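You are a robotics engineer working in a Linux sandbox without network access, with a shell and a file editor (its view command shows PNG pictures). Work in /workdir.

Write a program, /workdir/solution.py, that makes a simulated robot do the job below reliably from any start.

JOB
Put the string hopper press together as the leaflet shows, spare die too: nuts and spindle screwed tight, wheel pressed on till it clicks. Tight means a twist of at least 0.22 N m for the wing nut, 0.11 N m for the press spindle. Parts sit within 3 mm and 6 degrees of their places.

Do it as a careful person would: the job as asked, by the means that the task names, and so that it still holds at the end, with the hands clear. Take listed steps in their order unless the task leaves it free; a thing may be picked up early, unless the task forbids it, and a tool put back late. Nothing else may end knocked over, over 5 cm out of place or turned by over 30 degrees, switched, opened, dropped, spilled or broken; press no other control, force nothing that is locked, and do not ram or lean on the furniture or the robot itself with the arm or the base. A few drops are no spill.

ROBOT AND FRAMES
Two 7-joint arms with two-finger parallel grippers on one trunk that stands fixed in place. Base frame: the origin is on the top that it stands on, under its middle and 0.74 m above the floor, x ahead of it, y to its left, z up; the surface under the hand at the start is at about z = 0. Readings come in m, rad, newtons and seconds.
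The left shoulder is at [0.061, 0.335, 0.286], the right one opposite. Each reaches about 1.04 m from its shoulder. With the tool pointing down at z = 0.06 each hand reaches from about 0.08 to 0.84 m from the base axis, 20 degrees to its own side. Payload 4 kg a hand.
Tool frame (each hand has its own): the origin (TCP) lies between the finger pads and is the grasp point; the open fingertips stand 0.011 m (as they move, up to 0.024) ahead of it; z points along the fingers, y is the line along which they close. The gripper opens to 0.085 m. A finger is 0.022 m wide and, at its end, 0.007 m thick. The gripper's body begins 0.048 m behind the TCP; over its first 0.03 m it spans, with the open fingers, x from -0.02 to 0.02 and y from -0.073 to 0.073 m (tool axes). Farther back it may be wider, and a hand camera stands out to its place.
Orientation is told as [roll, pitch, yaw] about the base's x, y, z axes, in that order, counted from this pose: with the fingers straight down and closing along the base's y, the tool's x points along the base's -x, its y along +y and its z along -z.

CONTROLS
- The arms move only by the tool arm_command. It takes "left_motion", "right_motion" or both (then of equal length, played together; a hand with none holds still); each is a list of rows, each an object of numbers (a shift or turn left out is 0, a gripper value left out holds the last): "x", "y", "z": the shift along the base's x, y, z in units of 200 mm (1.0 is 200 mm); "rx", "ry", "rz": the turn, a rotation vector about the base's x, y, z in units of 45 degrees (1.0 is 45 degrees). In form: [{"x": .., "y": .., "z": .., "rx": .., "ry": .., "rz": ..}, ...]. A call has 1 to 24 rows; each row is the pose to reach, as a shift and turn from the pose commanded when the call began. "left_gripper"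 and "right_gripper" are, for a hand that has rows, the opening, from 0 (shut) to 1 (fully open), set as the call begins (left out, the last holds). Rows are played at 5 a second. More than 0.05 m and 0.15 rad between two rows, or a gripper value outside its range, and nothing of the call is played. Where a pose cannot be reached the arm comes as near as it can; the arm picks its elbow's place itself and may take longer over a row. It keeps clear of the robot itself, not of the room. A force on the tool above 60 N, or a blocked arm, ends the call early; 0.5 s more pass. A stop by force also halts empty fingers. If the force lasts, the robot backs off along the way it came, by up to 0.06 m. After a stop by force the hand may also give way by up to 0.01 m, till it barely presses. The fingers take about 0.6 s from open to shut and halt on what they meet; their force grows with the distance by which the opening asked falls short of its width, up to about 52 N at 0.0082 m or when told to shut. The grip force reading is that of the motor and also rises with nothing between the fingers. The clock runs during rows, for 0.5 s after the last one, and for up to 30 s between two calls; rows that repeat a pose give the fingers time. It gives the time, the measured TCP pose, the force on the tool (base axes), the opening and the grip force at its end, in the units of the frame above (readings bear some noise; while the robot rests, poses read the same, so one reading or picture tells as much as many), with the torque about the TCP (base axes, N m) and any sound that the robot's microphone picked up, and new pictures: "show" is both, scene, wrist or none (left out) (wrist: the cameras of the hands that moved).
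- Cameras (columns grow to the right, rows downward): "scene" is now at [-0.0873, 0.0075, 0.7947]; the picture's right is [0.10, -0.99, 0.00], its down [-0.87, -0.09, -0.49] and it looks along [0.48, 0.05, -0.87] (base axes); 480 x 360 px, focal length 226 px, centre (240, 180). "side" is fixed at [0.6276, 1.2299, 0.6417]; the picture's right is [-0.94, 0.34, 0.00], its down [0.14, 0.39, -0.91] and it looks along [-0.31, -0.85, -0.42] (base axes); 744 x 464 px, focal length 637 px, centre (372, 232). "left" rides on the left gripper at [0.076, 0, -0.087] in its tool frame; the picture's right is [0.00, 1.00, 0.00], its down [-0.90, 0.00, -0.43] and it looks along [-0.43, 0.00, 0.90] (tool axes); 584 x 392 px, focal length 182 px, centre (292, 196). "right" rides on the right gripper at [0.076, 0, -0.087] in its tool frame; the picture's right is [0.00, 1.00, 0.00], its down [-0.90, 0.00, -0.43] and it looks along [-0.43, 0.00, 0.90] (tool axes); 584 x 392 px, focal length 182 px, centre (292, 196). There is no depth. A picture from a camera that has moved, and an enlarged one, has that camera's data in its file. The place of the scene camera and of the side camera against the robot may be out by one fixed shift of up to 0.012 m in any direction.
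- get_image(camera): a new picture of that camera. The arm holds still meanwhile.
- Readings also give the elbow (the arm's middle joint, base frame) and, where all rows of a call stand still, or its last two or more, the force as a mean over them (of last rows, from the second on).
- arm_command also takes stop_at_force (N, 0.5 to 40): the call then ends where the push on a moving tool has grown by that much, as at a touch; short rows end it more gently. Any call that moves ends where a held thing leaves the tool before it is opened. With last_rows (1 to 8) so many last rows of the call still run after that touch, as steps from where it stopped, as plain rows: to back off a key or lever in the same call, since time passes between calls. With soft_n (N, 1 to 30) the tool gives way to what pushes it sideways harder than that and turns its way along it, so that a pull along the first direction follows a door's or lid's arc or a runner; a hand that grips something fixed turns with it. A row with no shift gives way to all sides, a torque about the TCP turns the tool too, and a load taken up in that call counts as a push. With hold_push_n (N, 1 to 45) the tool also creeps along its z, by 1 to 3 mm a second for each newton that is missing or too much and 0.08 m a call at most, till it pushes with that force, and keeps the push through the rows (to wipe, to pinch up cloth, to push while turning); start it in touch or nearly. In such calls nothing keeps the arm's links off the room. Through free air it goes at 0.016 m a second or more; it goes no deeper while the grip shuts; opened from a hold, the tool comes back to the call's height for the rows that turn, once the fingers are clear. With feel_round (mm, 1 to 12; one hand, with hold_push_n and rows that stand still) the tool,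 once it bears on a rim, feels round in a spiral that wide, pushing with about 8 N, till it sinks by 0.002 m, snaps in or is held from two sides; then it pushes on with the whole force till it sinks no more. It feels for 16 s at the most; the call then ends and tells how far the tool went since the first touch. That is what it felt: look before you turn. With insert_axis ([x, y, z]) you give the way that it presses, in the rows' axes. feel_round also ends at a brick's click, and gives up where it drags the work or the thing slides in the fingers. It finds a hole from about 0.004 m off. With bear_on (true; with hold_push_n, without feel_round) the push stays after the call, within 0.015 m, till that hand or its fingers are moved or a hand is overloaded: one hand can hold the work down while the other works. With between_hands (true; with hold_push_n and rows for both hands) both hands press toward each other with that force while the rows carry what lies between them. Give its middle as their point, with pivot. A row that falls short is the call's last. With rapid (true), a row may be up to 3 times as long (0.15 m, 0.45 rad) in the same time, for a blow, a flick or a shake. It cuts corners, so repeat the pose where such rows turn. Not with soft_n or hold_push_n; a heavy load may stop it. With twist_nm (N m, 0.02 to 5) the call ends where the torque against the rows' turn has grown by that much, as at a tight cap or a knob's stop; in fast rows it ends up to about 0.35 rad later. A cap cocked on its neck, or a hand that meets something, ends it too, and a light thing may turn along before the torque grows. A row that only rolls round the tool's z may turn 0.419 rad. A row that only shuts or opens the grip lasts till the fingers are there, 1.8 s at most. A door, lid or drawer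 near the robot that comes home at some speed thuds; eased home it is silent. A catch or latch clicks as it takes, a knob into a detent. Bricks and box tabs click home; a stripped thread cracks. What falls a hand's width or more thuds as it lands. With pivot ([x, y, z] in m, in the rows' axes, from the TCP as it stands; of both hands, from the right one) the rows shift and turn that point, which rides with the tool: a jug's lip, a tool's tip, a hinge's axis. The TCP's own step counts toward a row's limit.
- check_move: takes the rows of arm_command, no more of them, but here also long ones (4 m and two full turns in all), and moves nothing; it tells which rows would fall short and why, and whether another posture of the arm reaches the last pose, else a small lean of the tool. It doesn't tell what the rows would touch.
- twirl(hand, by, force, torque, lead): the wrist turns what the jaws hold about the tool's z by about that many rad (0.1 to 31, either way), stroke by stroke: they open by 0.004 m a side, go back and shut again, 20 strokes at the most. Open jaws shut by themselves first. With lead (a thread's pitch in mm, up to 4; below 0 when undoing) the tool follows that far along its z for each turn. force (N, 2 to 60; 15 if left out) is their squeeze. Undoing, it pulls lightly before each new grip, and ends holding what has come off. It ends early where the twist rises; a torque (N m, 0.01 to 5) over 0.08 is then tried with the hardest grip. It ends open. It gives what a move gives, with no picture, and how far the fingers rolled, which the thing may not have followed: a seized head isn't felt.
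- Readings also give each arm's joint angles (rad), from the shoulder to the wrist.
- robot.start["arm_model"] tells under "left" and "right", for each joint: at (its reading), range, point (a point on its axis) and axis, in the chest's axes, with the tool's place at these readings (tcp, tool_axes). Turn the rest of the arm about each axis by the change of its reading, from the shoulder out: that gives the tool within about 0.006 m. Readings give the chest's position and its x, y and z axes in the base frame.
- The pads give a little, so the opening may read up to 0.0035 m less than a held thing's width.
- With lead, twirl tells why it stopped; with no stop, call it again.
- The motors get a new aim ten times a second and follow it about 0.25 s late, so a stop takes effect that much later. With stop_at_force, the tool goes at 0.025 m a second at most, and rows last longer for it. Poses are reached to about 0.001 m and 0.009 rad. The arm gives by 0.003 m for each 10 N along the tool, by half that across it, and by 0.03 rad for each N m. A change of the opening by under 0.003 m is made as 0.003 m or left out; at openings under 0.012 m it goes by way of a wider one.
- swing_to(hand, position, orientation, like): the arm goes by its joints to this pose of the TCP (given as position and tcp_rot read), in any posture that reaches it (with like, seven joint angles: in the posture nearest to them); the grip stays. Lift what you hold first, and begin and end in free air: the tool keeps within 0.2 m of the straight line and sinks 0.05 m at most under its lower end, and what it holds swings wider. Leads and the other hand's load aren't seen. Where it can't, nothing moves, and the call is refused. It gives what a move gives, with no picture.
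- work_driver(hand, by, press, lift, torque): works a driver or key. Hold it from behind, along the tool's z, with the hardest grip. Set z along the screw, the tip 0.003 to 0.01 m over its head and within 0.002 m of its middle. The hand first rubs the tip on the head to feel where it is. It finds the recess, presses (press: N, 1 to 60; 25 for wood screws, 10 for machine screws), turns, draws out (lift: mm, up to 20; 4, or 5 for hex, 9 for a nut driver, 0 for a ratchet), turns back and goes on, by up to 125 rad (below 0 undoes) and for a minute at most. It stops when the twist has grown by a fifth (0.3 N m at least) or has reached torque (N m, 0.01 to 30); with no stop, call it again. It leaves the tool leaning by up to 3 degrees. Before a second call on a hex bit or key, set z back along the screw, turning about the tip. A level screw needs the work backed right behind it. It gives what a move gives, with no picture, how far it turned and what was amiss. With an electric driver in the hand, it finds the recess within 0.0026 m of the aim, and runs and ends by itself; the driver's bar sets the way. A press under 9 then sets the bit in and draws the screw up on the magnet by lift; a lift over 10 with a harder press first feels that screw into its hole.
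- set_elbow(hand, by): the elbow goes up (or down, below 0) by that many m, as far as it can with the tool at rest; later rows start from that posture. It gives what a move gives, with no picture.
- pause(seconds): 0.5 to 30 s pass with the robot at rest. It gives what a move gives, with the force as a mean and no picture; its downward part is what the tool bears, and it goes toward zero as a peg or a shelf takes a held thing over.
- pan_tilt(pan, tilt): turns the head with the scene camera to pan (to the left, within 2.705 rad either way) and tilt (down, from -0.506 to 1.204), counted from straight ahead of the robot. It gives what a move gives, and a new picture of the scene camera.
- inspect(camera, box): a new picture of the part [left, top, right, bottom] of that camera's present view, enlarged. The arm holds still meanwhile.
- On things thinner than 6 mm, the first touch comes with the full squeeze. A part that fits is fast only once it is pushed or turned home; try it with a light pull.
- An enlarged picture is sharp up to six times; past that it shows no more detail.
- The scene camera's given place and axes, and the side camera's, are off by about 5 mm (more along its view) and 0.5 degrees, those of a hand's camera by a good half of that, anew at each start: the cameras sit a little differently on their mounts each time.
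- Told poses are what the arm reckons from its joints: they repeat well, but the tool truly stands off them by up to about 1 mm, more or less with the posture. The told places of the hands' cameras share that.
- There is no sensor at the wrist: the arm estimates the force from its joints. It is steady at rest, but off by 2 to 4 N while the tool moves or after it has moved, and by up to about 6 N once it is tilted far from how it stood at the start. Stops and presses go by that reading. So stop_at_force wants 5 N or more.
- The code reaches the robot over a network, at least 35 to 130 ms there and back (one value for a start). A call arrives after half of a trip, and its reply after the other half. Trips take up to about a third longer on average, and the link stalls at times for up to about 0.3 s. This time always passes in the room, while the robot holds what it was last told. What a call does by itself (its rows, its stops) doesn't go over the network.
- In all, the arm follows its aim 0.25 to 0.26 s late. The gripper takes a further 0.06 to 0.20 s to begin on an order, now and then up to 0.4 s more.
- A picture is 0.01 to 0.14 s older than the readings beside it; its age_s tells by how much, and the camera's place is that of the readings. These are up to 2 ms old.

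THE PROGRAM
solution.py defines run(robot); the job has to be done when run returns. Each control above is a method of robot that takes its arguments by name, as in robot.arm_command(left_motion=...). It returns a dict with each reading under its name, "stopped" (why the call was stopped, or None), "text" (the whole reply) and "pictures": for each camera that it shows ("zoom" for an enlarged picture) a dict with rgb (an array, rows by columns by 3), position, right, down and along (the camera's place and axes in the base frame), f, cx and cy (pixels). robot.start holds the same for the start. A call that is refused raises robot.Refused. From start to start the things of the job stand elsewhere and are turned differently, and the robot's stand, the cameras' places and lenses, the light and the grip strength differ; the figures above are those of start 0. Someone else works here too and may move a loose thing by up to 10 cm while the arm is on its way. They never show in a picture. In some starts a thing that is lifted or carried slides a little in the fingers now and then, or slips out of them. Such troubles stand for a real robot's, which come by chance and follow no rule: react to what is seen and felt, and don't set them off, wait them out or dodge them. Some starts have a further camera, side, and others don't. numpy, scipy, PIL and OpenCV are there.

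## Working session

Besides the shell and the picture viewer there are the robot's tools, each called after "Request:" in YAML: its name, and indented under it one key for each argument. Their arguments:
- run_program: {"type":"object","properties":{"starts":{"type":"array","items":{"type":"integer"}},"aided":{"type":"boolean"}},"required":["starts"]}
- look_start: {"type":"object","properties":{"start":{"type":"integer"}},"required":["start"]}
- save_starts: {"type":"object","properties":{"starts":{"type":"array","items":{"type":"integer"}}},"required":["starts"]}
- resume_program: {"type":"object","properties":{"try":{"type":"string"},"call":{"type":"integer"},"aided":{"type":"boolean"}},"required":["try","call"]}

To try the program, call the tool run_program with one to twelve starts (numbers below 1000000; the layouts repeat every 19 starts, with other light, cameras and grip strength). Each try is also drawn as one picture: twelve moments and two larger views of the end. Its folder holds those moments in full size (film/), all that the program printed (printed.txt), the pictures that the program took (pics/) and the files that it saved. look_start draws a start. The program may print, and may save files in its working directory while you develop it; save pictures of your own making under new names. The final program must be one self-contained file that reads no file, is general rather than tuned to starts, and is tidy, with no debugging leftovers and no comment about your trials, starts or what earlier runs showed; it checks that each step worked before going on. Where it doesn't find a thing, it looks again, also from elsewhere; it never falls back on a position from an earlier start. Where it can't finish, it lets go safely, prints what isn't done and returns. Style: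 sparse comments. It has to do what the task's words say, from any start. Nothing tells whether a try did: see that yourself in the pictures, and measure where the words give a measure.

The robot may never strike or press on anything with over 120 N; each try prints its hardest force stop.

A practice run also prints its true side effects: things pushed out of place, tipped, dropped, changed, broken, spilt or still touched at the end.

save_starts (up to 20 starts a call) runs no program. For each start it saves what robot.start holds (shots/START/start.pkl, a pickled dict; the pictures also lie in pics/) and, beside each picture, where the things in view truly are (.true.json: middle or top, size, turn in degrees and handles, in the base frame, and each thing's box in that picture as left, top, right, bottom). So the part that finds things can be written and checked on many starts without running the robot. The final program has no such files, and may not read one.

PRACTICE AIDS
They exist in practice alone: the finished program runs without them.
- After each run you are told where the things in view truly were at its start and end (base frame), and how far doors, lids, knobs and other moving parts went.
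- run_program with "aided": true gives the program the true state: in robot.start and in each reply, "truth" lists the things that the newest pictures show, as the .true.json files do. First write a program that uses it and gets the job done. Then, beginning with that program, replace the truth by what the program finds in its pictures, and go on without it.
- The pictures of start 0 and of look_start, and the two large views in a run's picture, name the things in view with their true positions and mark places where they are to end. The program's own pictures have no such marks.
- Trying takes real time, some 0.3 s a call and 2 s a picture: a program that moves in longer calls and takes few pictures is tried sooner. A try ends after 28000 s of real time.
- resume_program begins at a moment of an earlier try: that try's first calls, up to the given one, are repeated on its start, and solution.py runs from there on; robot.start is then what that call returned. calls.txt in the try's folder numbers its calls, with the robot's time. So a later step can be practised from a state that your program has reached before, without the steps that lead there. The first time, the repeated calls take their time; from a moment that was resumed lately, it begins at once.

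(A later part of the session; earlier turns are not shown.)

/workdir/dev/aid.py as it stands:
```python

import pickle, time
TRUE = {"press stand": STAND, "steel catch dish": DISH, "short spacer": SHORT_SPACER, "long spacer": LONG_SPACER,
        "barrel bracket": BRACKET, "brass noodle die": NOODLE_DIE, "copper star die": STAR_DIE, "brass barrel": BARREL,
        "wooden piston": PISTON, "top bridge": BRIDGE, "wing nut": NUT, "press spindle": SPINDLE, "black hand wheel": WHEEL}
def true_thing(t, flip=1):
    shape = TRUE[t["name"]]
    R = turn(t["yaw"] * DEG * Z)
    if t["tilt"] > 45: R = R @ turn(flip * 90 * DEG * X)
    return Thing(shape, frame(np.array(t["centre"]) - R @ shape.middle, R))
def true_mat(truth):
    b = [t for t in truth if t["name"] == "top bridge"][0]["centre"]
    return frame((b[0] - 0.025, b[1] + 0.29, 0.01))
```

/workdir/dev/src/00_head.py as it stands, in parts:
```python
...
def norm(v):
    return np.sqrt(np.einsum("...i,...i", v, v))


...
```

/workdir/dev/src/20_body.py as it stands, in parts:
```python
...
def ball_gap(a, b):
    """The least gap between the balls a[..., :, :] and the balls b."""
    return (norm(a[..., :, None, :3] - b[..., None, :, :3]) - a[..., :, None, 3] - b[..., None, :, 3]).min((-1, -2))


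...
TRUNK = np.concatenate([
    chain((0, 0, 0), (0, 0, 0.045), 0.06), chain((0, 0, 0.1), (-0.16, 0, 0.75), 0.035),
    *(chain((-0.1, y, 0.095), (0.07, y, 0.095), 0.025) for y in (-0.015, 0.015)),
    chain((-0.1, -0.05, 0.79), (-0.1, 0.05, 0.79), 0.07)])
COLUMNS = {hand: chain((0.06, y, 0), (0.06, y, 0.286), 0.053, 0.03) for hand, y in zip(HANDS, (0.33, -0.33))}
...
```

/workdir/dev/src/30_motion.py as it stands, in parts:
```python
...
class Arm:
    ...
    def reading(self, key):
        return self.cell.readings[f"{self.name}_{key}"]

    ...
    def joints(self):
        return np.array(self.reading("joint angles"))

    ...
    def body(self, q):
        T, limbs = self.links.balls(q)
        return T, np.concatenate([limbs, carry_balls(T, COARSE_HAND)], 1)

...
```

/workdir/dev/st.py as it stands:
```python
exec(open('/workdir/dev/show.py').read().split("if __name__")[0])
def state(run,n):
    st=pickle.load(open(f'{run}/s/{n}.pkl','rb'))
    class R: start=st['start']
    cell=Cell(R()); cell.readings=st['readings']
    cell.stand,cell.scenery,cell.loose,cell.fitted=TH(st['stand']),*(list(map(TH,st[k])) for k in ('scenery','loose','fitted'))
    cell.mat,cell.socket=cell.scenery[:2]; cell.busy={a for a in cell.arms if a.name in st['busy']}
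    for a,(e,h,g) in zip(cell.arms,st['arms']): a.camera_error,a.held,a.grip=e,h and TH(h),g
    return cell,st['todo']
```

```bash
cd /workdir && cat dev/src/40_vision.py dev/src/45_search.py
```

```text
# ------------------------------------------------------------------ vision

HUES = {"red": (-15, 10, 0.45), "copper": (8, 30, 0.42), "wood": (20, 44, 0.3), "brass": (31, 75, 0.38), "blue": (190, 230, 0.3)}


class View:
    """A picture from a hand's camera."""

    def __init__(self, picture, arm):
        self.arm, self.rgb = arm, np.ascontiguousarray(picture["rgb"])
        self.f, self.centre = picture["f"], np.array([picture["cx"], picture["cy"]]) - 0.5
        axes = np.array([picture["right"], picture["down"], picture["along"]]).T
        self.told = frame(picture["position"], turn(rotvec(axes)))
        self.robot = arm.robot_in_sight()

    @property
    def pose(self):
        return self.told @ self.arm.camera_error

    @cached_property
    def image(self):
        return cv2.GaussianBlur(self.rgb.astype(np.float32), (0, 0), 0.7)

    def project(self, points):
        local = carry(inverse(self.pose), points)
        return self.centre + self.f * local[..., :2] / np.maximum(local[..., 2:], 1e-3), local

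    def contains(self, uv, border=3):
        return ((uv > border) & (uv < np.array(self.rgb.shape[1::-1]) - 1 - border)).all(-1)

    def sees(self, points, things=()):
        eye = self.pose[:3, 3]
        seen = self.contains(self.project(points)[0]) & ~behind(self.robot, points, eye)
        for thing in things:
            if seen.any():
                seen[seen] = ~thing.blocks(points[seen], eye)
        return seen

    def outline(self, thing, others=(), spacing=4.0):
        """The thing's visible edges: points, their pixels, the pixels' normals and the normal shift per metre."""
        eye = self.pose[:3, 3]
        step = max(spacing * norm(thing.middle - eye) / self.f, 0.8 * MM)
        points, tangents = thing.shape.edges(carry(inverse(thing.pose), eye), step)
        points, tangents = carry(thing.pose, points), tangents @ thing.pose[:3, :3].T
        seen = self.sees(points, [thing, *others]) & (norm(np.cross(unit(points - eye), tangents)) > 0.25)
        points, tangents = points[seen], tangents[seen]
        uv, local = self.project(points)
        ways = unit(self.project(points + 1e-4 * tangents)[0] - uv)
        normals = np.c_[-ways[:, 1], ways[:, 0]]
        slopes = np.c_[normals, -(normals * local[:, :2]).sum(1) / local[:, 2]] * self.f / local[:, 2:]
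        return points, uv, normals, slopes @ self.pose[:3, :3].T

    def crossings(self, uv, normals, half):
        """Strength (0 to 1) and offset of the edges that cross each normal within half pixels."""
        across, aside = np.arange(-half - 2, half + 3), np.arange(-2, 3)
        at = (uv[:, None, None] + across[:, None, None] * normals[:, None, None]
              + aside[:, None] * (normals[:, ::-1] * [1, -1])[:, None, None]).astype(np.float32)
        colours = cv2.remap(self.image, at.reshape(len(uv), -1, 2), None, cv2.INTER_LINEAR, borderMode=cv2.BORDER_REPLICATE)
        colours = colours.reshape(len(uv), len(across), len(aside), 3)
        steps = colours[:, 2:] - colours[:, :-2]
        slope = norm(steps.mean(2))
        ragged = norm(steps.std(2))[:, 1:-1]
        before, peak, after = slope[:, :-2], slope[:, 1:-1], slope[:, 2:]
        floor = self.grain + 0.03 * colours[:, 2:-2].mean((2, 3)) + 1.5 * ragged
        strength = np.where((peak > before) & (peak >= after), peak ** 2 / (peak ** 2 + floor ** 2), 0)
        return strength, across[2:-2] + 0.5 * (after - before) / np.maximum(2 * peak - before - after, 1e-6) * (strength > 0)

    @cached_property
    def grain(self):
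        return 2.0 + 2.5 * np.median(norm(self.image[::4, 2::4] - self.image[::4, :-2:4]))

    def onto(self, uv, height):
        """Where the pixels' rays meet the level plane at that height."""
        rays = np.c_[(uv - self.centre) / self.f, np.ones(len(uv))] @ self.pose[:3, :3].T
        return self.pose[:3, 3] + rays * (height - self.pose[2, 3]) / np.minimum(rays[:, 2:], -1e-3)

    def brush(self, width):
        """A square of pixels that is about so wide on the table."""
        distance = norm(self.onto(np.array([self.rgb.shape[1::-1]]) / 2, 0.02)[0] - self.pose[:3, 3])
        return np.ones((2 * int(np.clip(width * self.f / distance / 2, 1, 15)) + 1,) * 2, np.uint8)

    @cached_property
    def gradient(self):
        """Edge strength (0 to 1) and the direction across the edge at each pixel."""
        gx, gy = (cv2.Sobel(self.image, cv2.CV_32F, i, 1 - i) / 4 for i in (1, 0))
        a, b = (cv2.GaussianBlur(g.sum(2), (0, 0), 1) for g in (gx * gx - gy * gy, 2 * gx * gy))
        power = np.hypot(a, b)
        return power / (power + (self.grain + 0.04 * self.image.mean(2)) ** 2), np.arctan2(b, a) / 2

    @cached_property
    def edge_maps(self):
        """Edge strength in each of twelve directions, widened a little."""
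        strength, angle = self.gradient
        maps = [cv2.dilate(strength * np.cos(angle - k * np.pi / 12) ** 16, self.brush(3 * MM)) for k in range(12)]
        return np.pad(np.array(maps, np.float32)[:, 1:-1, 1:-1], ((0, 0), (1, 1), (1, 1)))

    @cached_property
    def colours(self):
        hue, saturation, _ = cv2.split(cv2.cvtColor(self.image / 255, cv2.COLOR_RGB2HSV))
        return {name: ((hue - lo) % 360 < hi - lo) & (saturation > least) for name, (lo, hi, least) in HUES.items()}

    def silhouette(self, points):
        mask = np.zeros(self.rgb.shape[:2], np.uint8)
        uv, local = self.project(points)
        if (local[:, 2] > 0.01).any():
            cv2.fillConvexPoly(mask, cv2.convexHull(np.round(uv[local[:, 2] > 0.01]).astype(np.int32)), 1)
        return mask

    def unexplained(self, things):
        """Pixels of edges that belong neither to the things nor to the robot."""
        known = np.zeros(self.rgb.shape[:2], np.uint8)
        for thing in things:
            if thing.shape in (MAT, FIXTURES, STAND):
                u, v = np.round(self.outline(thing, spacing=3)[1]).astype(int).T
                known[v, u] = 1
            else:
                known |= self.silhouette(thing.points)
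        strange = (self.gradient[0] > 0.55) & (cv2.dilate(known, self.brush(10 * MM)) == 0)
        strange[strange] = self.sees(self.onto(np.argwhere(strange)[:, ::-1], -0.04))
        return strange


@dataclass
class Fit:
    thing: Thing
    score: float = 0.0
    count: int = 0
    information: np.ndarray = None


def spread(shift, tilt, axes=np.eye(3), lever=np.zeros(3)):
    """How far a pose may be off, in mm and degrees along the given axes; lever leads from the pivot to its middle."""
    freedom = np.kron(np.eye(2), axes) * np.r_[np.broadcast_to(shift, 3) * MM, np.broadcast_to(tilt, 3) * DEG]
    freedom[:3, 3:] = np.cross(freedom[3:, 3:].T, lever).T
    return freedom


def fit(thing, views, freedom, others=(), reach=5 * MM, rounds=3):
    """Move the thing, within freedom, so that its edges fall on those in the views."""
    rng = np.random.default_rng(0)
    about, u, result = thing.middle, np.zeros(6), Fit(thing)
    for stage in range(rounds):
        now = Thing(thing.shape, twisted(thing.pose, freedom @ u, about))
        outlines = [(v, *o) for v in views if v for o in [v.outline(now, others)] if len(o[0]) > 3]
        if not outlines:
            return Fit(now)
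        slopes = np.concatenate([o[4] for o in outlines])
        scale = norm(slopes)
        half = int(np.clip(np.median(scale) * reach, 4, 70))
        strength, offset = map(np.concatenate, zip(*(v.crossings(uv, n, half) for v, _, uv, n, _ in outlines)))
        rates = np.c_[slopes, np.cross(np.concatenate([o[1] for o in outlines]) - now.middle, slopes)]
        J, fine = rates @ freedom, np.maximum(0.7, 0.15 * MM * scale)[:, None]
        width, starts = max(half / 7, 0.8), np.zeros((1, 6))
        if stage == 0:
            blurred = np.minimum(ndimage.gaussian_filter1d(strength, width, axis=1) * width * 2.5, 1)
            blurred = np.pad(blurred, ((0, 0), (1, 1)), constant_values=blurred.mean())
            tries = np.r_[starts, rng.uniform(-2, 2, (1200, 6)) * rng.uniform(0.3, 1, (1200, 1))]
            some = np.arange(0, len(J), 1 + len(J) // 300)
            cells = np.clip(np.round(tries @ J[some].T).astype(int) + half + 1, 0, 2 * half + 2)
            starts = np.r_[starts, tries[np.argsort(-blurred[some, cells].mean(1))[:7]]]
        keep = np.argsort(-strength, axis=1)[:, :8]
        strength, offset = np.take_along_axis(strength, keep, 1), np.take_along_axis(offset, keep, 1)
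        best = -np.inf
        for du in starts:
            for sigma in np.geomspace(1.2 * width, 0.5, 10):
                sigma = np.maximum(sigma, fine)
                weights = strength * np.exp(-0.5 * ((offset - (J @ du)[:, None]) / sigma) ** 2)
                total = weights.sum(1) + 1e-12
                trust = total / (total + 0.25) / (2 * sigma[:, 0]) ** 2
                du = np.linalg.solve(J.T @ (trust[:, None] * J) + np.eye(6),
                                     J.T @ (trust * (weights * offset).sum(1) / total) - u)
            score = (strength * np.exp(-0.5 * ((offset - (J @ du)[:, None]) / (1.3 * fine)) ** 2)).max(1).mean()
            merit = score - 0.002 * ((u + du) ** 2).sum()
            if merit > best:
                best, chosen = merit, (du, score, rates.T @ (trust[:, None] * rates))
        u, reach = u + chosen[0], min(reach, 1.2 * MM)
        result = Fit(Thing(thing.shape, twisted(thing.pose, freedom @ u, about)), chosen[1], len(J), chosen[2])
    return result


def calibrate(arm, stand, views):
    """Set where the arm's camera truly sits, from views of the stand with the hand turned; the stand's pose."""
    for reach, freedom in ((9 * MM, spread(4, 0.7)), (3 * MM, spread(1, 0.3))):
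        fits = [fit(stand, [v], freedom, reach=reach) for v in views]
        seen = [(v.told, inverse(v.pose) @ f.thing.pose, f) for v, f in zip(views, fits) if f.score > 0.25]
        if len(seen) < 2:
            raise Setback("the stand was not seen well enough to calibrate a camera")
        slop = spread(0.25, 0.04) ** 2
        weights = [np.linalg.inv(np.linalg.cholesky(np.linalg.inv(f.information + np.eye(6)) + slop)) for *_, f in seen]

        def unpack(x):
            return frame(x[:3], turn(x[3:6])), twisted(stand.pose, np.r_[x[6:8], 0, 0, 0, x[8]], stand.middle)

        def misses(x):
            error, pose = unpack(x)
            rows = [x[:3] / (5 * MM), x[3:6] / (0.5 * DEG)]
            for (told, relative, _), weight in zip(seen, weights):
                T = told @ error @ relative
                rows.append(weight @ np.r_[carry(T, STAND.middle) - carry(pose, STAND.middle), rotvec(T[:3, :3] @ pose[:3, :3].T)])
            return np.concatenate(rows)

        solution = least_squares(misses, np.zeros(9), x_scale=1e-3, loss="soft_l1", f_scale=2)
        arm.camera_error, pose = unpack(solution.x)
        stand = Thing(STAND, pose)
    return stand



# ---------------------------------------------------------- finding things

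FOUND, SURE = 0.24, 0.5
ROLLERS = (SHORT_SPACER, LONG_SPACER, BARREL, PISTON, SPINDLE, NUT)


def find_plate(shape, colour, views, height, keep=lambda points: points):
    """The rectangular thing whose top, at that height, is the largest patch of its colour."""
    cell, corner = 4 * MM, np.array([-0.1, -0.9])
    ground = np.zeros((250, 450), np.uint8)
    for view in views:
        points = keep(view.onto(np.argwhere(view.colours[colour])[::2, ::-1], height))
        cells = ((points[:, :2] - corner) / cell).astype(int)
        ground[tuple(cells[((cells >= 0) & (cells < ground.shape)).all(1)].T)] = 1
    ground = cv2.morphologyEx(cv2.morphologyEx(ground, cv2.MORPH_CLOSE, np.ones((3, 3))), cv2.MORPH_OPEN, np.ones((7, 7)))
    patches, count = ndimage.label(ground)
    if not count:
        raise Setback(f"the {shape.name} was not seen")
    sizes = np.bincount(patches.ravel())
    sizes[0] = 0
    chosen = sizes > (0.1 if shape is MAT else 0.99) * sizes.max()
    middle, _, angle = cv2.minAreaRect(np.argwhere(chosen[patches]).astype(np.float32))
    at = np.r_[corner + (np.array(middle) + 0.5) * cell, MAT_TOP]
    guesses = [Thing(shape, frame(at, turn((angle + quarter) * DEG * Z))) for quarter in (0, 90, 180, 270)]
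    guesses = [g for g in guesses if shape is not MAT or g.pose[0, 0] > 0.7]
    best = max((fit(g, views, spread((7, 7, 3), (0, 0, 2)), reach=0.02) for g in guesses), key=lambda f: f.score)
    if best.score < 0.2:
        raise Setback(f"the {shape.name} was not recognised")
    best.thing.pose[2, 3] = MAT_TOP
    return best.thing


def headroom(thing, supports):
    """How far the thing could sink before it lay on one of the supports or on the table."""
    supports = [t for t in supports if t.shape in (MAT, FIXTURES, STAND)]
    points = thing.points
    lowest = points[:, 2].min()
    points = points[points[:, 2] < lowest + 0.03]
    points = points[::1 + len(points) // 200]
    levels = np.arange(0.06, -0.0005, -0.001)
    balls = np.concatenate([points + (levels - lowest)[:, None, None] * Z, np.zeros((len(levels), len(points), 1))], -1)
    touching = gap_to(supports, balls, 0.002) < -0.3 * MM
    return lowest - (levels[touching].max() + 0.001 if touching.any() else 0)


def attitudes(shape, any_way):
    """Orientations in which the shape is likely to lie, or all."""
    def round_about(tilt, rolls):
        arc = np.pi if (shape.order == 2 and tilt == 0) or (shape.reversible and tilt == 90) else 2 * np.pi
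        n = max(1, int(arc * shape.radius * max(abs(np.sin(tilt * DEG)), shape.order == 2) / 0.006))
        return [turn(arc * i / n * Z) @ turn(tilt * DEG * X) @ turn(roll * DEG * Z) for i in range(n) for roll in rolls]

    rolls = {NUT: range(0, 180, 30), WHEEL: (0, 22)}.get(shape, (0,))
    if any_way:
        return [R for tilt in range(0, 91 if shape.reversible else 181, 15) for R in round_about(tilt, rolls)]
    if shape in ROLLERS:
        tilts = {BARREL: (0, 90, 180), SPINDLE: (90,)}.get(shape, (0, 90))
        return [R for tilt in tilts for R in round_about(tilt, (0,))]
    return [R for tilt in ((0,) if shape.order == 2 else (0, 18)) for R in round_about(tilt, rolls)]


def hunt(shape, spot, view, maps, supports, any_way):
    """Rough poses near the spot where the shape's edges match the view's edge maps, with their scores."""
    reach, guesses = 0.8 * shape.radius + 0.012, []
    steps = np.arange(-reach, reach, 0.003)
    shifts = np.stack(np.meshgrid(steps, steps), -1).reshape(-1, 2).astype(np.float32)
    shifts = shifts[norm(shifts) < reach]
    _, rows, columns = maps.shape
    for R in attitudes(shape, any_way):
        thing = Thing.about(shape, spot, R)
        thing.pose[2, 3] += MAT_TOP - thing.points[:, 2].min()
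        points, uv, normals, _ = view.outline(thing, spacing=6)
        if len(points) > 12:
            points, uv, normals = (a[::1 + len(points) // 80] for a in (points, uv, normals))
            ways = np.round(np.arctan2(normals[:, 1], normals[:, 0]) * 12 / np.pi).astype(np.int32) % 12
            slopes = (view.project(points + 0.01 * np.eye(3)[:2, None])[0] - uv).astype(np.float32) * 100
            u, v = (np.clip(shifts @ slopes[..., i] + (uv[:, i] + 0.5).astype(np.float32), 0, size - 1).astype(np.int32)
                    for i, size in enumerate((columns, rows)))
            scores = maps.take((ways * rows + v) * columns + u).mean(1)
            guesses.append((scores.max(), Thing(shape, shifted(thing.pose, np.r_[shifts[scores.argmax()], 0]))))
    distinct = []
    for score, thing in sorted(guesses, key=lambda g: -g[0]):
        if len(distinct) < 4 and all(angle_between(thing.axis, t.axis) > 16 * DEG for _, t in distinct):
            ray = thing.middle - view.pose[:3, 3]
            thing.pose[:3, 3] -= ray / ray[2] * headroom(thing, supports)
            distinct.append((score, thing))
    return distinct


def refine(thing, views, others, shift=3.0, tilt=6.0):
    """Fit a part that lies loose; where it rests square on a level support, it is held to that."""
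    twist, supports = 10.0 if thing.shape.order else 0.0, others
    others = [t for t in others if t.shape is not MAT]
    axes = thing.pose[:3, :3]
    freedom = spread((shift, shift, min(shift, 2.5)), 0)
    freedom[3:, 3:] = axes * np.array([tilt, tilt, twist / (5 if thing.shape.radius > 0.06 else 1)]) * DEG
    free = fit(thing, views, freedom, others, reach=(2 * shift + 2) * MM)
    axis = free.thing.axis
    standing = abs(axis[2]) > 0.7
    if not standing and not thing.shape.order:
        side = unit(np.cross(Z, axis))
        free.thing = Thing.about(thing.shape, free.thing.middle, np.c_[side, np.cross(axis, side), axis])
    square = np.sign(axis[2]) * Z if standing else unit(axis * [1, 1, 0])
    if angle_between(axis, square) < 25 * DEG:
        level = Thing.about(thing.shape, free.thing.middle, swing_between(axis, square) @ free.thing.pose[:3, :3])
        sink = headroom(level, supports)
        level.pose[2, 3] -= sink
        freedom = spread((1, 1, 0.5), (0, 0, 2 * (not standing or thing.shape.order > 0)))
        freedom[3:, 3] = square * twist / 2 * DEG * (not standing)
        held = fit(level, views, freedom, others, reach=3 * MM, rounds=2)
        if abs(sink) < 8 * MM and held.score > free.score - (0.15 if angle_between(axis, square) < 4 * DEG else 0.05):
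            return held
    return free


def colour_share(colour, points, views):
    masks = [(view, view.silhouette(points) > 0) for view in views]
    return sum(view.colours[colour][mask].sum() for view, mask in masks) / max(sum(mask.sum() for _, mask in masks), 1)


def has_its_colour(thing, views):
    shares = {colour: colour_share(colour, thing.points, views) for colour in ("red", "copper", "wood", "brass")}
    if thing.shape.colour in shares:
        return shares[thing.shape.colour] > 0.2
    return max(shares.values()) < 0.25 or shares["red"] > 0.25


def novelty(thing, views, strange, others):
    """The share of the thing's outline that lies on edges nothing else accounts for."""
    hits = [strange[v][tuple(np.round(v.outline(thing, others)[1][:, ::-1]).astype(int).T)] for v in views]
    return np.concatenate(hits).mean()


def overlap(a, b):
    return norm(a.middle - b.middle) < a.shape.radius + b.shape.radius and (
        min(a.distance(b.points).min(), b.distance(a.points).min()) < -2 * MM
        or norm(a.middle - b.middle) < 0.01)


def find_parts(wanted, views, known, within, any_way=False):
    """Fits, best first, of the wanted shapes to what the views show beside the known things."""
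    wanted, finds, tried = list(wanted), [], []
    strange = {v: v.unexplained(known) for v in views}
    while wanted and len(tried) < 40:
        clouds = {v: v.onto(np.argwhere(strange[v])[::3, ::-1], 0.02) for v in views}
        area = np.concatenate([3 * (norm(c - v.pose[:3, 3]) / v.f / MM) ** 2 for v, c in clouds.items()])
        points = np.concatenate(list(clouds.values()))
        keep = within(points) & np.all([norm(points - spot) > 0.022 for spot in tried], 0)
        points, area = points[keep], area[keep]
        near = cdist(points[::1 + len(points) // 400], points) < 0.025
        if not len(points) or (near @ area).max() < 150:
            break
        spot = points[near[(near @ area).argmax()]].mean(0)
        tried.append(spot)
        close = sorted((v for v in views if v.sees(spot[None])[0]), key=lambda v: norm(v.project(spot)[0] / v.rgb.shape[1::-1] - 0.5))
        if not close:
            continue
        patch = spot + 0.02 * np.array([heading(a) for a in range(6)])
        maps = close[0].edge_maps * (0.5 + 0.5 * cv2.dilate(np.float32(strange[close[0]]), close[0].brush(7 * MM)))
        shapes = [s for s in dict.fromkeys(wanted) if s.colour not in HUES or colour_share(s.colour, patch, close) > 0.04]
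        guesses = sorted((g for s in shapes for g in hunt(s, spot, close[0], maps, known, any_way)), key=lambda g: -g[0])
        guesses = [t for score, t in guesses if score > 0.35 and has_its_colour(t, close)]
        others = known + [f.thing for f in finds]
        fits = [refine(t, close, others) for t in guesses[:10]]
        fits = [f for f in fits if f.score > FOUND and f.count > 30 and abs(headroom(f.thing, known)) < 0.008 + 0.05 * any_way
                and has_its_colour(f.thing, close) and novelty(f.thing, close, strange, others) > 0.3
                and not any(overlap(f.thing, t) for t in others if t.shape in KIT or t.shape is SOCKET)]
        if fits:
            best = max(fits, key=lambda f: (f.score - 0.12) * sum((strange[v] * v.silhouette(f.thing.points)).sum() for v in close))
            finds.append(best)
            tried.pop()
            strange = {v: strange[v] & v.unexplained([best.thing]) for v in views}
            if best.score > SURE:
                wanted.remove(best.thing.shape)
    return sorted(finds, key=lambda f: -f.score)
```

```bash
cd /workdir && cat dev/sum.sh dev/lg.sh dev/resume.sh dev/show.py dev/plans.py; grep -n "REFUSED" runs/036_start38/log.txt | head -8 | cut -c1-400; grep -n "REFUSED" runs/036_start42/log.txt | head -5 | cut -c1-400;  grep -h "REFUSED" runs/036_*/log.txt | cut -d']' -f2 | cut -c1-200 | sort | uniq -c
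```

```text
#!/bin/bash
# usage: sum.sh runs/X... : setbacks per step
for r in "$@"; do echo "#### $r"; grep -a "STEP\|SETB\|Error\|END" $r/log.txt | awk '/STEP/{s=$5; next} {m=$0; sub(/^\[[0-9]+ t=[0-9]+\] /,"",m); sub(/!!!! SETBACK /,"",m); m=substr(m,1,90); if (m==last && s==ls) {n++; next}; if (n) print "     x" n+1; n=0; last=m; ls=s; print "  " $1, "step", s, m} END{if(n) print "     x" n+1}'; done
#!/bin/bash
# usage: lg.sh run [from-call [to-call]] : the log without tracebacks
awk -v a=${2:-0} -v b=${3:-99999} '/^\[/{n=substr($1,2)+0} n>=a && n<=b' $1/log.txt | grep -v "^  File\|^    [a-zA-Z ~^]" | cut -c1-${W:-220}
#!/bin/bash
# usage: resume.sh runs/X call [extra]
cd /workdir; python3 -c "
import base64,zlib
print('RESUME =',base64.b64encode(zlib.compress(open('$1/s/$2.pkl','rb').read())))" > /tmp/resume.py; shift; shift
dev/build.sh dev/trace.py /tmp/resume.py "$@"
# usage: show.py run cols item...   item = fit name (e.g. 45_die[:k]) or view number
exec(open('/workdir/dev/off.py').read())
SHAPES={s.name:s for s in list(globals().values()) if isinstance(s,Shape)}
def loadview(run,n):
    z=pickle.load(open(f'{run}/v/{n}.pkl','rb')); z['rgb']=cv2.imdecode(z['rgb'],1)[...,::-1]; a=fake(); a[z['hand']].camera_error=z['error']; return mkview(z,a)
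TH=lambda p:Thing(SHAPES[p[0]],p[1])
if __name__=='__main__':
    run,cols=sys.argv[1],int(sys.argv[2]); ims=[]
    for it in sys.argv[3:]:
        if it.isdigit(): ims.append(loadview(run,it).rgb); continue
        it,_,k=it.partition(':'); d=pickle.load(open(f'{run}/f/{it}.pkl','rb'))
        for n in (d['views'] if not k else [d['views'][int(k)]]):
            v=loadview(run,n); o=list(map(TH,d['others']))
            v2=draw(v,[TH(d['after'])],o); ims.append(v2)
    sheet(ims,cols,'/workdir/pics/a.png')
exec(open('/workdir/dev/off.py').read()); exec(open('/workdir/dev/aid.py').read())
def truth_of(n):
    out={}
    for f in glob.glob(f'/workdir/shots/{n}/**/*.true.json',recursive=True):
        d=json.load(open(f)); d=d if isinstance(d,list) else next(v for v in d.values() if isinstance(v,list))
        for t in d: out[(t['name'],tuple(t['centre']))]=t
    return [t for t in out.values() if t['name'] in TRUE]
def make_cell(n,flip=1):
    class R: start=pickle.load(open(f'/workdir/shots/{n}/start.pkl','rb'))
    cell=Cell(R()); truth=truth_of(n)
    cell.mat=Thing(MAT,true_mat(truth)); cell.stand=stand_truth(truth); cell.socket=Thing(SOCKET,cell.mat.pose@frame(np.array(SOCKET_AT)*MM))
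    cell.scenery=[cell.mat,cell.socket,*(Thing(s,cell.mat.pose) for s in (FIXTURES,LEAFLET,WALL))]
    cell.loose=[true_thing(t,flip) for t in truth if t['name']!='press stand']
    for p in cell.loose: p.pose[2,3]-=headroom(p,cell.scenery)
    for p in cell.loose:
        t=min(truth,key=lambda t:norm(np.array(t['centre'][:2])-p.middle[:2]))
        if p.shape is NUT and abs(p.middle[2]-t['centre'][2])>0.002:
            c=[Thing.about(NUT,np.array(t['centre']),p.pose[:3,:3]@turn(a*DEG*Z)) for a in (-17,17)]
            p.pose=max(c,key=lambda c:cell.mat.distance(c.points).min()).pose
        elif p.shape is NUT and n==2: p.pose=p.pose@spin(18*DEG)
    return cell
import os
SKIP=[s for s in KIT if s not in (NUT,SPINDLE,WHEEL)] if os.environ.get('LATE') else []
if __name__=='__main__':
  for n in map(int,sys.argv[1:]):
    cell=make_cell(n%19,1 if n<19 else -1); out=[]; t0=time.process_time()
    for step in STEPS:
        host=next((t for t in (cell.stand,*cell.fitted) if t.shape is step.host),None)
        place=Place(host,frame(np.array(step.at)*MM),step.rise*MM,step.slack*MM)
        parts=[p for p in cell.loose if p.shape is step.shape]; tag=''
        if step.shape in SKIP: cell.loose=[p for p in cell.loose if p is not parts[0]] if parts else cell.loose; cell.fitted.append(Thing(step.shape,place.pose)); continue
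        if not parts: out.append('unseen '+step.shape.name); cell.fitted.append(Thing(step.shape,place.pose)); continue
        part=parts[0]
        for hop in range(4):
            for regrips in range(3):
                moves=[(*m,p) for p in parts for m in [plan_moves(cell,p,place,cell.obstacles(p),regrips)] if m]
                if moves: break
            if not moves: tag+=f'[FAIL {part.shape.name} {part.middle.round(2)} {part.axis.round(1)}]'; break
            pl,goal,part=min(moves,key=lambda m:m[0].cost); tag+='%.1f'%pl.cost+pl.arm.name[0]
            if goal is place: break
            tag+='(%.0f)+'%(pl.grip.width*1e3); part.pose=goal.seats(part.shape,1)[0]
        out.append(tag)
        cell.loose.remove(part); part.pose=place.pose; cell.fitted.append(part)
    print(n,'  '.join(out),'cpu %.0f'%(time.process_time()-t0),flush=True)
346:[298 t=474] REFUSED swing_to swing_to was refused: it found no way there; nothing moved
349:[300 t=476] REFUSED swing_to swing_to was refused: it found no way there; nothing moved
352:[302 t=478] REFUSED swing_to swing_to was refused: it found no way there; nothing moved
358:[304 t=480] REFUSED swing_to swing_to was refused: it found no way there; nothing moved
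364:[306 t=482] REFUSED swing_to swing_to was refused: it found no way there; nothing moved
370:[308 t=484] REFUSED swing_to swing_to was refused: it found no way there; nothing moved
376:[310 t=487] REFUSED swing_to swing_to was refused: it found no way there; nothing moved
382:[312 t=489] REFUSED swing_to swing_to was refused: it found no way there; nothing moved
185:[160 t=258] REFUSED swing_to swing_to was refused: it found no way there; nothing moved
188:[162 t=260] REFUSED swing_to swing_to was refused: it found no way there; nothing moved
191:[164 t=262] REFUSED swing_to swing_to was refused: it found no way there; nothing moved
196:[166 t=263] REFUSED swing_to swing_to was refused: it found no way there; nothing moved
201:[168 t=264] REFUSED swing_to swing_to was refused: it found no way there; nothing moved
     30  REFUSED swing_to swing_to was refused: it found no way there; nothing moved
```

```bash
cd /workdir && dev/lg.sh runs/036_start38 290 301; echo; dev/lg.sh runs/036_start42 150 163; for r in 41 46; do echo == $r; grep -B3 -A3 REFUSED runs/036_start$r/log.txt | cut -c1-200 | head -30; done; ls runs/036_start38/s runs/036_start42/s
```

```text
[290 t=460]     arm_c l [0 0 0 0 0 0] {'left_gripper': 0.722} -> [344.3  16.8 155.7] F [-1.7 -0.6  1.7] T [ 10. -27.  15.] o 62.1 ff 0.1 j7 -0.824  
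[291 t=463]     arm_c l [16.5 11.2 56.6  0.   0.   0. ] {'stop_at_force': 12} -> [360.9  28.5 212.8] F [-1.4 -0.6  0.7] T [ -5. -32.  -4.] o 62.1 ff 0.0 j7 -0.871  
[292 t=463] upright piston score 0.89 n 233 d [ 0.1 -1.   1.3] foot 89.2 yaw 35 tilt 0.5
[292 t=463] ==== STEP 8 long spacer
[292 t=463] plan long spacer regrips 0 cpu 1.1 press stand [340.5  94.   79.4] right 1.18 w 22 z [0.0, 0.0, -1.0] at [ 0.   0.  76.3]
[292 t=463] plan long spacer regrips 0 cpu 0.4 press stand [340.5  94.   79.4] right 2.85 w 22 z [-0.87, 0.0, -0.5] at [16.7  0.  71.6]
[293 t=466]     arm_c r [0 0 0 0 0 0] {'right_gripper': 0.471} -> [ 299.9 -620.2  420. ] F [ 1.1 -0.3 -1.2] T [ 10.  37. -13.] o 39.9 ff 0.1 j7 -1.576  
[294 t=466]     swing l   -> [361.   28.6 242.7] F [-2.1 -0.4 -0.4] T [  1. -26.  -2.] o 62.1 ff 0.1 j7 -0.911  
[295 t=469]     swing l   -> [472.  354.5 322. ] F [-1.  -0.3 -0.6] T [  1. -29.   5.] o 62.1 ff 0.1 j7 -0.871  
[296 t=471]     swing l   -> [299.6 620.1 419.8] F [-1.  -0.8  0.2] T [ 17. -33.  -4.] o 62.1 ff 0.1 j7 -0.819  
[297 t=474]     swing r   -> [ 553.3 -204.1  297.5] F [ 0.4 -1.1 -0.2] T [10. 20. -1.] o 39.9 ff 0.0 j7 -1.546  
[297 t=474] !!!! SETBACK swing_to was refused: it found no way there; nothing moved
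[298 t=474] REFUSED swing_to swing_to was refused: it found no way there; nothing moved
[299 t=476]     swing r   -> [448.4  78.1 217.2] F [ 0.3 -1.2 -1.2] T [21. 19.  2.] o 39.9 ff 0.0 j7 -1.529  
[299 t=476] !!!! SETBACK swing_to was refused: it found no way there; nothing moved
[300 t=476] REFUSED swing_to swing_to was refused: it found no way there; nothing moved
[301 t=478]     swing r   -> [330.6 191.8 178.9] F [-0.3 -0.8 -0.8] T [27.  4. -5.] o 39.9 ff 0.0 j7 -1.518  
[301 t=478] !!!! SETBACK swing_to was refused: it found no way there; nothing moved

[150 t=241] sight_held barrel bracket [150] score 0.53 n 843 d [-0.5  0.1 -0.2] r [0.1 0.1 0.1] at [358.9  55.3 209.4] tilt 0.3
[151 t=241] sight_stand press stand [151, 150] score 0.62 n 640 d [ 0.6  0.6 -0.4] r [0.  0.  0.3] at [388.8  47.4 103.6] tilt 0.0
[152 t=242]     arm_c r [ 1.   0.2  0.2  0.2 -0.3  0.5]  -> [359.3  56.1 216.9] F [ 0.  -0.5 -3.7] T [  0. -11.   2.] o 71.2 ff 45.7 j7 -1.517  
[153 t=248]     arm_c r [  -0.    -0.  -136.6    0.     0.     0. ] {'stop_at_force': 10} -> [359.7  55.7  81.3] F [ 0.  -1.4 -1.1] T [  7. -15.  -4.] o 71.2 ff 45.3 j7 -1.372  
[154 t=249]     arm_c r [0 0 0 0 0 0] {'right_gripper': 0.967} -> [359.6  55.8  80. ] F [-0.4 -1.1  0.8] T [  6. -17.  -5.] o 82.5 ff 0.1 j7 -1.372  
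[155 t=252]     arm_c r [-0.3  0.2 60.   0.   0.   0. ] {'stop_at_force': 12} -> [358.7  56.9 141. ] F [ 0.2 -1.  -3.2] T [  6.   5. -29.] o 82.5 ff 0.1 j7 -1.447  
[156 t=252] upright barrel bracket score 0.53 n 754 d [-0.1 -0.2  0.5] foot 58.5 yaw 74 tilt 0.3
[156 t=252] ==== STEP 5 noodle die
[156 t=252] plan noodle die regrips 0 cpu 0.3 barrel bracket [360.   55.5  67.6] right 3.01 w 59 z [-0.26, 0.0, -0.97] at [ 4.   0.  29.8]
[157 t=254]     arm_c r [0 0 0 0 0 0] {'right_gripper': 0.906} -> [358.8  56.3 140.2] F [ 0.  -0.5 -2.6] T [ -6.   5. -23.] o 77.5 ff 0.1 j7 -1.445  
[157 t=254] !!!! SETBACK no clear way for the right arm
[157 t=254] ==== STEP 5 noodle die
[157 t=254] plan noodle die regrips 0 cpu 0.3 barrel bracket [360.   55.5  67.6] right 3.02 w 59 z [-0.26, 0.0, -0.97] at [ 4.   0.  29.8]
[158 t=256]     arm_c r [0 0 0 0 0 0] {'right_gripper': 0.906} -> [358.8  56.3 140.2] F [ 0.  -0.4 -2.6] T [ -7.   4. -23.] o 77.5 ff 0.0 j7 -1.445  
[159 t=258]     swing r   -> [345.2  58.3 319. ] F [ 0.  -0.1 -1.6] T [20.  2.  0.] o 77.5 ff 0.0 j7 -1.541  
[159 t=258] !!!! SETBACK swing_to was refused: it found no way there; nothing moved
[160 t=258] REFUSED swing_to swing_to was refused: it found no way there; nothing moved
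[161 t=260]     swing r   -> [322.5 238.1 211. ] F [ 0.5 -1.1  0.5] T [13. -1. 15.] o 77.5 ff 0.1 j7 -1.079  
[161 t=260] !!!! SETBACK swing_to was refused: it found no way there; nothing moved
[162 t=260] REFUSED swing_to swing_to was refused: it found no way there; nothing moved
[163 t=262]     swing r   -> [276.7 334.4 153.6] F [-0.3 -0.3 -1.6] T [ -6. -16.  -5.] o 77.5 ff 0.0 j7 -0.84  
[163 t=262] !!!! SETBACK swing_to was refused: it found no way there; nothing moved
== 41
[108 t=178] sight_held short spacer [108] score 0.74 n 233 d [1.1 0.1 0.5] r [-0.2  0.  -0.2] at [243.8 145.7  89.9] tilt 0.2
[109 t=179]     swing l   -> [188.  140.8 214.3] F [ 1.3  0.9 -3.9] T [ 45.  15. -16.] o 20.4 ff 48.5 j7 -2.505  
[109 t=179] !!!! SETBACK swing_to was refused: it found no way there; nothing moved
[110 t=179] REFUSED swing_to swing_to was refused: it found no way there; nothing moved
[111 t=182]     swing l   -> [211.5  96.6 356.9] F [ 1.1  1.1 -2.2] T [ 15.  17. -22.] o 20.4 ff 48.4 j7 -2.438  
[112 t=184]     swing l   -> [269.9  73.2 415.7] F [ 1.5 -0.2 -0.7] T [22. 31. -3.] o 20.4 ff 48.8 j7 -2.358  
[113 t=188]     swing l   -> [ 307.1 -121.2  266.7] F [ 3.9  1.2 -2. ] T [16. 47.  4.] o 20.4 ff 48.6 j7 -2.238  
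== 46
[163 t=258]     arm_c l [ 0.  0. 60.  0.  0.  0.]  -> [207.1 472.   99.6] F [ 0.4 -0.7 -1.7] T [ 10.  21. -10.] o 57.6 ff 37.8 j7 -0.766  
[164 t=258] sight_held noodle die [164] score 0.57 n 815 d [ 0.2  0.9 -0.2] r [-0.1 -0.3 -0. ] at [204.4 468.7  79.6] tilt 0.2
[164 t=258] !!!! SETBACK swing_to was refused: it found no way there; nothing moved
[165 t=258] REFUSED swing_to swing_to was refused: it found no way there; nothing moved
[166 t=261]     swing l   -> [316.  374.5 242.2] F [ 0.9 -0.8 -3.1] T [19. 27.  0.] o 57.6 ff 37.7 j7 -0.801  
[166 t=261] !!!! SETBACK swing_to was refused: it found no way there; nothing moved
[167 t=261] REFUSED swing_to swing_to was refused: it found no way there; nothing moved
[168 t=263]     swing l   -> [343.9 257.3 273.8] F [-0.6  1.2 -2.1] T [ 0. -2. -5.] o 57.6 ff 37.4 j7 -0.768  
[169 t=264]     swing l   -> [343.  117.7 259.4] F [-1.2  0.6 -1.7] T [ -3. -11.   1.] o 57.6 ff 37.3 j7 -0.749  
[170 t=264] sight_stand press stand [170] score 0.64 n 527 d [ 0.3  1.6 -0.3] r [0. 0. 0.] at [375.  121.5 103.7] tilt 0.0
runs/036_start38/s:
104.pkl
108.pkl
113.pkl
129.pkl
152.pkl
178.pkl
201.pkl
271.pkl
292.pkl
302.pkl
304.pkl
306.pkl
308.pkl
310.pkl
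312.pkl
314.pkl
316.pkl
318.pkl
320.pkl
322.pkl
33.pkl
57.pkl
83.pkl

runs/036_start42/s:
106.pkl
129.pkl
156.pkl
157.pkl
164.pkl
166.pkl
168.pkl
170.pkl
172.pkl
174.pkl
176.pkl
178.pkl
180.pkl
182.pkl
33.pkl
58.pkl
83.pkl
```

```bash
cd /workdir && cat > /tmp/a.py <<'E'
exec(open('/workdir/dev/st.py').read())
np.set_printoptions(precision=2,suppress=True,linewidth=200)
for run,ns in (('runs/036_start38',(302,304,306,308,322)),('runs/036_start42',(164,166,168,182))):
  for n in ns:
    cell,i=state(run,n); L,R=cell.arms
    T,b=R.body(R.joints[None]); bl=L.body(L.joints[None])[1][0]
    g=norm(b[0][:,None,:3]-bl[None,:,:3])-b[0][:,None,3]-bl[None,:,3]
    print(n,T[0,:3,3],R.joints,'other',g.min().round(3),np.unravel_index(g.argmin(),g.shape),'col',ball_gap(b[0][3:],COLUMNS['left']).round(3),'trunk',ball_gap(b[0][3:],TRUNK).round(3), 'elbow',R.reading('elbow'))
  print(L.joints,L.reading('elbow'))
E
python3 /tmp/a.py;  dev/lg.sh runs/036_start38 302 330 | grep -v STEP | head -30
```

```text
302 [0.33 0.19 0.18] [ 1.06  0.79 -0.14  1.1   0.19  1.29 -1.52] other 0.096 (np.int64(15), np.int64(4)) col 0.19 trunk 0.204 elbow [0.2089, -0.0721, 0.5831]
304 [0.33 0.19 0.18] [ 1.06  0.79 -0.14  1.1   0.19  1.29 -1.52] other 0.097 (np.int64(15), np.int64(4)) col 0.192 trunk 0.204 elbow [0.2088, -0.0732, 0.583]
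306 [0.33 0.19 0.18] [ 1.06  0.79 -0.14  1.1   0.19  1.29 -1.52] other 0.097 (np.int64(15), np.int64(4)) col 0.192 trunk 0.204 elbow [0.2088, -0.0732, 0.583]
308 [0.33 0.19 0.18] [ 1.06  0.79 -0.14  1.1   0.19  1.29 -1.52] other 0.097 (np.int64(15), np.int64(4)) col 0.192 trunk 0.204 elbow [0.2088, -0.0732, 0.583]
322 [0.33 0.19 0.18] [ 1.06  0.79 -0.14  1.1   0.19  1.29 -1.52] other 0.097 (np.int64(15), np.int64(4)) col 0.192 trunk 0.204 elbow [0.2088, -0.0732, 0.583]
[ 0.11  0.33  1.45  1.36  2.81 -1.73 -0.82] [0.2039, 0.3251, 0.6811]
164 [0.28 0.33 0.15] [ 1.35  0.98  0.1   0.8   0.04  1.24 -0.84] other 0.075 (np.int64(15), np.int64(2)) col 0.091 trunk 0.13 elbow [0.1431, 0.009, 0.5211]
166 [0.28 0.33 0.15] [ 1.35  0.98  0.1   0.8   0.04  1.23 -0.84] other 0.076 (np.int64(15), np.int64(2)) col 0.091 trunk 0.13 elbow [0.1431, 0.009, 0.5211]
168 [0.28 0.33 0.15] [ 1.35  0.98  0.1   0.8   0.04  1.23 -0.84] other 0.076 (np.int64(15), np.int64(2)) col 0.091 trunk 0.13 elbow [0.1431, 0.009, 0.5211]
182 [0.28 0.33 0.15] [ 1.35  0.98  0.1   0.8   0.04  1.23 -0.84] other 0.076 (np.int64(15), np.int64(2)) col 0.091 trunk 0.13 elbow [0.1431, 0.009, 0.5211]
[ 1.3  -0.29  1.88  1.36  0.28  1.69 -2.52] [0.0429, 0.4432, 0.6909]
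[302 t=478] REFUSED swing_to swing_to was refused: it found no way there; nothing moved
[302 t=478] plan long spacer regrips 0 cpu 1.1 press stand [340.5  94.   79.4] right 0.49 w 22 z [0.0, 0.0, -1.0] at [ 0.   0.  76.3]
[302 t=478] plan long spacer regrips 0 cpu 0.4 press stand [340.5  94.   79.4] right 2.56 w 22 z [-0.87, 0.0, -0.5] at [16.7  0.  71.6]
[303 t=480]     arm_c r [0 0 0 0 0 0] {'right_gripper': 0.471} -> [331.2 191.3 179.2] F [-0.3 -0.9 -0.6] T [28.  5. -2.] o 39.9 ff 0.1 j7 -1.517  
[303 t=480] !!!! SETBACK swing_to was refused: it found no way there; nothing moved
[304 t=480] REFUSED swing_to swing_to was refused: it found no way there; nothing moved
[304 t=480] plan long spacer regrips 0 cpu 1.1 press stand [340.5  94.   79.4] right 0.49 w 22 z [0.0, 0.0, -1.0] at [ 0.   0.  76.3]
[304 t=480] plan long spacer regrips 0 cpu 0.4 press stand [340.5  94.   79.4] right 2.56 w 22 z [-0.87, 0.0, -0.5] at [16.7  0.  71.6]
[305 t=482]     arm_c r [0 0 0 0 0 0] {'right_gripper': 0.471} -> [331.2 191.3 179.2] F [-0.3 -1.  -0.6] T [30.  6. -1.] o 39.9 ff 0.0 j7 -1.517  
[305 t=482] !!!! SETBACK swing_to was refused: it found no way there; nothing moved
[306 t=482] REFUSED swing_to swing_to was refused: it found no way there; nothing moved
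[306 t=482] plan long spacer regrips 0 cpu 1.0 press stand [340.5  94.   79.4] right 0.49 w 22 z [0.0, 0.0, -1.0] at [ 0.   0.  76.3]
[306 t=482] plan long spacer regrips 0 cpu 0.4 press stand [340.5  94.   79.4] right 2.56 w 22 z [-0.87, 0.0, -0.5] at [16.7  0.  71.6]
[307 t=484]     arm_c r [0 0 0 0 0 0] {'right_gripper': 0.471} -> [331.2 191.3 179.2] F [-0.3 -0.9 -0.6] T [28.  5. -3.] o 39.9 ff 0.0 j7 -1.517  
[307 t=484] !!!! SETBACK swing_to was refused: it found no way there; nothing moved
[308 t=484] REFUSED swing_to swing_to was refused: it found no way there; nothing moved
[308 t=484] plan long spacer regrips 0 cpu 1.2 press stand [340.5  94.   79.4] right 0.49 w 22 z [0.0, 0.0, -1.0] at [ 0.   0.  76.3]
[308 t=484] plan long spacer regrips 0 cpu 0.5 press stand [340.5  94.   79.4] right 2.56 w 22 z [-0.87, 0.0, -0.5] at [16.7  0.  71.6]
[309 t=487]     arm_c r [0 0 0 0 0 0] {'right_gripper': 0.471} -> [331.2 191.3 179.2] F [-0.3 -1.  -0.7] T [30.  4. -2.] o 39.9 ff 0.1 j7 -1.517  
[309 t=487] !!!! SETBACK swing_to was refused: it found no way there; nothing moved
[310 t=487] REFUSED swing_to swing_to was refused: it found no way there; nothing moved
[310 t=487] plan long spacer regrips 0 cpu 1.2 press stand [340.5  94.   79.4] right 0.49 w 22 z [0.0, 0.0, -1.0] at [ 0.   0.  76.3]
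[310 t=487] plan long spacer regrips 0 cpu 0.5 press stand [340.5  94.   79.4] right 2.56 w 22 z [-0.87, 0.0, -0.5] at [16.7  0.  71.6]
[311 t=489]     arm_c r [0 0 0 0 0 0] {'right_gripper': 0.471} -> [331.2 191.3 179.2] F [-0.3 -1.  -0.6] T [30.  6. -4.] o 39.9 ff 0.1 j7 -1.517  
[311 t=489] !!!! SETBACK swing_to was refused: it found no way there; nothing moved
[312 t=489] REFUSED swing_to swing_to was refused: it found no way there; nothing moved
[312 t=489] plan long spacer regrips 0 cpu 1.2 press stand [340.5  94.   79.4] right 0.49 w 22 z [0.0, 0.0, -1.0] at [ 0.   0.  76.3]
[312 t=489] plan long spacer regrips 0 cpu 0.5 press stand [340.5  94.   79.4] right 2.56 w 22 z [-0.87, 0.0, -0.5] at [16.7  0.  71.6]
[313 t=492]     arm_c r [0 0 0 0 0 0] {'right_gripper': 0.471} -> [331.2 191.3 179.2] F [-0.3 -1.  -0.6] T [30.  3. -1.] o 39.9 ff 0.0 j7 -1.517  
[313 t=492] !!!! SETBACK swing_to was refused: it found no way there; nothing moved
```

```bash
cd /workdir && dev/sum.sh runs/036_start4[1345] | cut -c1-150; dev/lg.sh runs/036_start44 62 75 | grep -v STEP | cut -c1-180
```

```text
#### runs/036_start41
  [92 step 2 the short spacer slipped out of the fingers
  [109 step 2 swing_to was refused: it found no way there; nothing moved
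  [124 step 3 no clear way for the left arm
     x3
  [139 step 3 the short spacer cannot be set in place from this grip
  [140 step 3 there is no room to put the short spacer down
  [141 step 3 the short spacer cannot be set in place from this grip
  [142 step 3 there is no room to put the short spacer down
  [143 step 3 the short spacer cannot be set in place from this grip
  [144 step 3 there is no room to put the short spacer down
  [145 step 3 the short spacer cannot be set in place from this grip
  [146 step 3 there is no room to put the short spacer down
  [147 step 3 the short spacer cannot be set in place from this grip
  [148 step 3 there is no room to put the short spacer down
     x12
  [159 step 3 END
#### runs/036_start43
  [38 step 0 the star die is not where it was seen
  [76 step 1 no clear way for the left arm
     x2
  [128 step 2 the short spacer slipped out of the fingers
  [156 step 3 the short spacer cannot be taken where it lies
     x8
  [201 step 3 the short spacer is not where it was seen
  [206 step 3 the short spacer was not found
     x2
  [241 step 3 the short spacer cannot be taken where it lies
  [242 step 3 END
#### runs/036_start44
  [69 step 1 no clear way for the left arm
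     x11
  [716 step 14 END
#### runs/036_start45
  [63 step 1 the catch dish needs another grip as it now lies
  [109 step 3 no clear way for the left arm
     x7
  [141 step 4 no clear way for the left arm
     x5
  [572 step 13 the press spindle is not where it was seen
  [640 step 14 the hand wheel slipped out of the fingers
  [648 step 14 the hand wheel cannot be taken where it lies
     x11
  [700 step 14 END
[62 t=108]     swing l   -> [474.3 426.8  92.5] F [ 0.8 -1.2  1.6] T [-14.   6.  -7.] o 20.8 ff 0.0 j7 -1.288  
[63 t=108] sight_loose catch dish [63] score 0.50 n 759 d [-0.8 -0.5  0.8] r [-0.7  1.5 -0.4] at [503.  515.5  18.4] tilt 16.0
[64 t=111]     arm_c l [  9.1  25.1 -27.7  -0.6   1.6  -0.5] {'stop_at_force': 9} -> [483.3 451.6  64.9] F [-0.9 -1.   0.3] T [  3. -23. -14.] o 20.8 ff 0.1 j7 -1.29  
[65 t=111] sight_loose catch dish [65] score 0.50 n 703 d [-0.1  0.   0. ] r [-0.1  0.  -0. ] at [502.9 515.6  18.5] tilt 16.2
[66 t=112]     arm_c l [  4.2  12.7 -15.1  -0.5   0.1   0. ] {'stop_at_force': 9} -> [487.5 464.5  49.6] F [ 0.7 -1.8  1.7] T [-10.  10.  -6.] o 20.8 ff 0.0 j7 -1.304  
[67 t=113]     arm_c l [0 0 0 0 0 0] {'left_gripper': 0.0} -> [487.5 464.7  49.6] F [ 0.3 -2.2  1.8] T [-6.  7. -8.] o 4.4 ff 36.8 j7 -1.302  
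[68 t=114]     arm_c l [ 0.  0. 60.  0.  0.  0.]  -> [487.1 464.5 110.2] F [ 0.3 -0.7  0.5] T [-17.   4. -28.] o 4.4 ff 37.1 j7 -1.087  
[69 t=114] sight_held catch dish [69] score 0.53 n 697 d [-0.2 -0.6  1.1] r [ 1.6  0.1 -0.1] at [502.7 516.5  78.4] tilt 14.8
[69 t=114] !!!! SETBACK no clear way for the left arm
[70 t=117]     arm_c l [0. 0. 0. 0. 0. 0.] {'stop_at_force': 15} -> [487.3 464.6 109.8] F [ 0.2 -0.7  0.5] T [-18.   4. -29.] o 4.4 ff 36.4 j7 -1.089  
[70 t=117] !!!! SETBACK no clear way for the left arm
[71 t=120]     arm_c l [0. 0. 0. 0. 0. 0.] {'stop_at_force': 15} -> [487.3 464.6 109.8] F [ 0.3 -0.7  0.5] T [-18.   3. -27.] o 4.4 ff 37.2 j7 -1.089  
[72 t=121]     swing l   -> [464.5 465.9 124.3] F [ 0.6 -0.2  1.4] T [-17.  18. -19.] o 4.4 ff 36.8 j7 -1.14  
[73 t=122]     swing l   -> [437.9 399.1 122.4] F [ 0.  -0.4  0.6] T [-13.  11. -10.] o 4.4 ff 35.9 j7 -1.07  
[74 t=125]     arm_c l [  0.1   0.2 -62.3  -0.1   0.2  -0.2] {'stop_at_force': 7} -> [438.3 399.3  60.2] F [-0.8 -1.1  3.3] T [-11.  -8.  -2.] o 4.4 ff 36.3 j7 -1.25  
[75 t=126]     arm_c l [0 0 0 0 0 0] {'left_gripper': 0.181} -> [438.  399.3  59.9] F [-0.2 -0.8  0.7] T [-13.  -4.  -4.] o 15.9 ff 0.5 j7 -1.25  
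```

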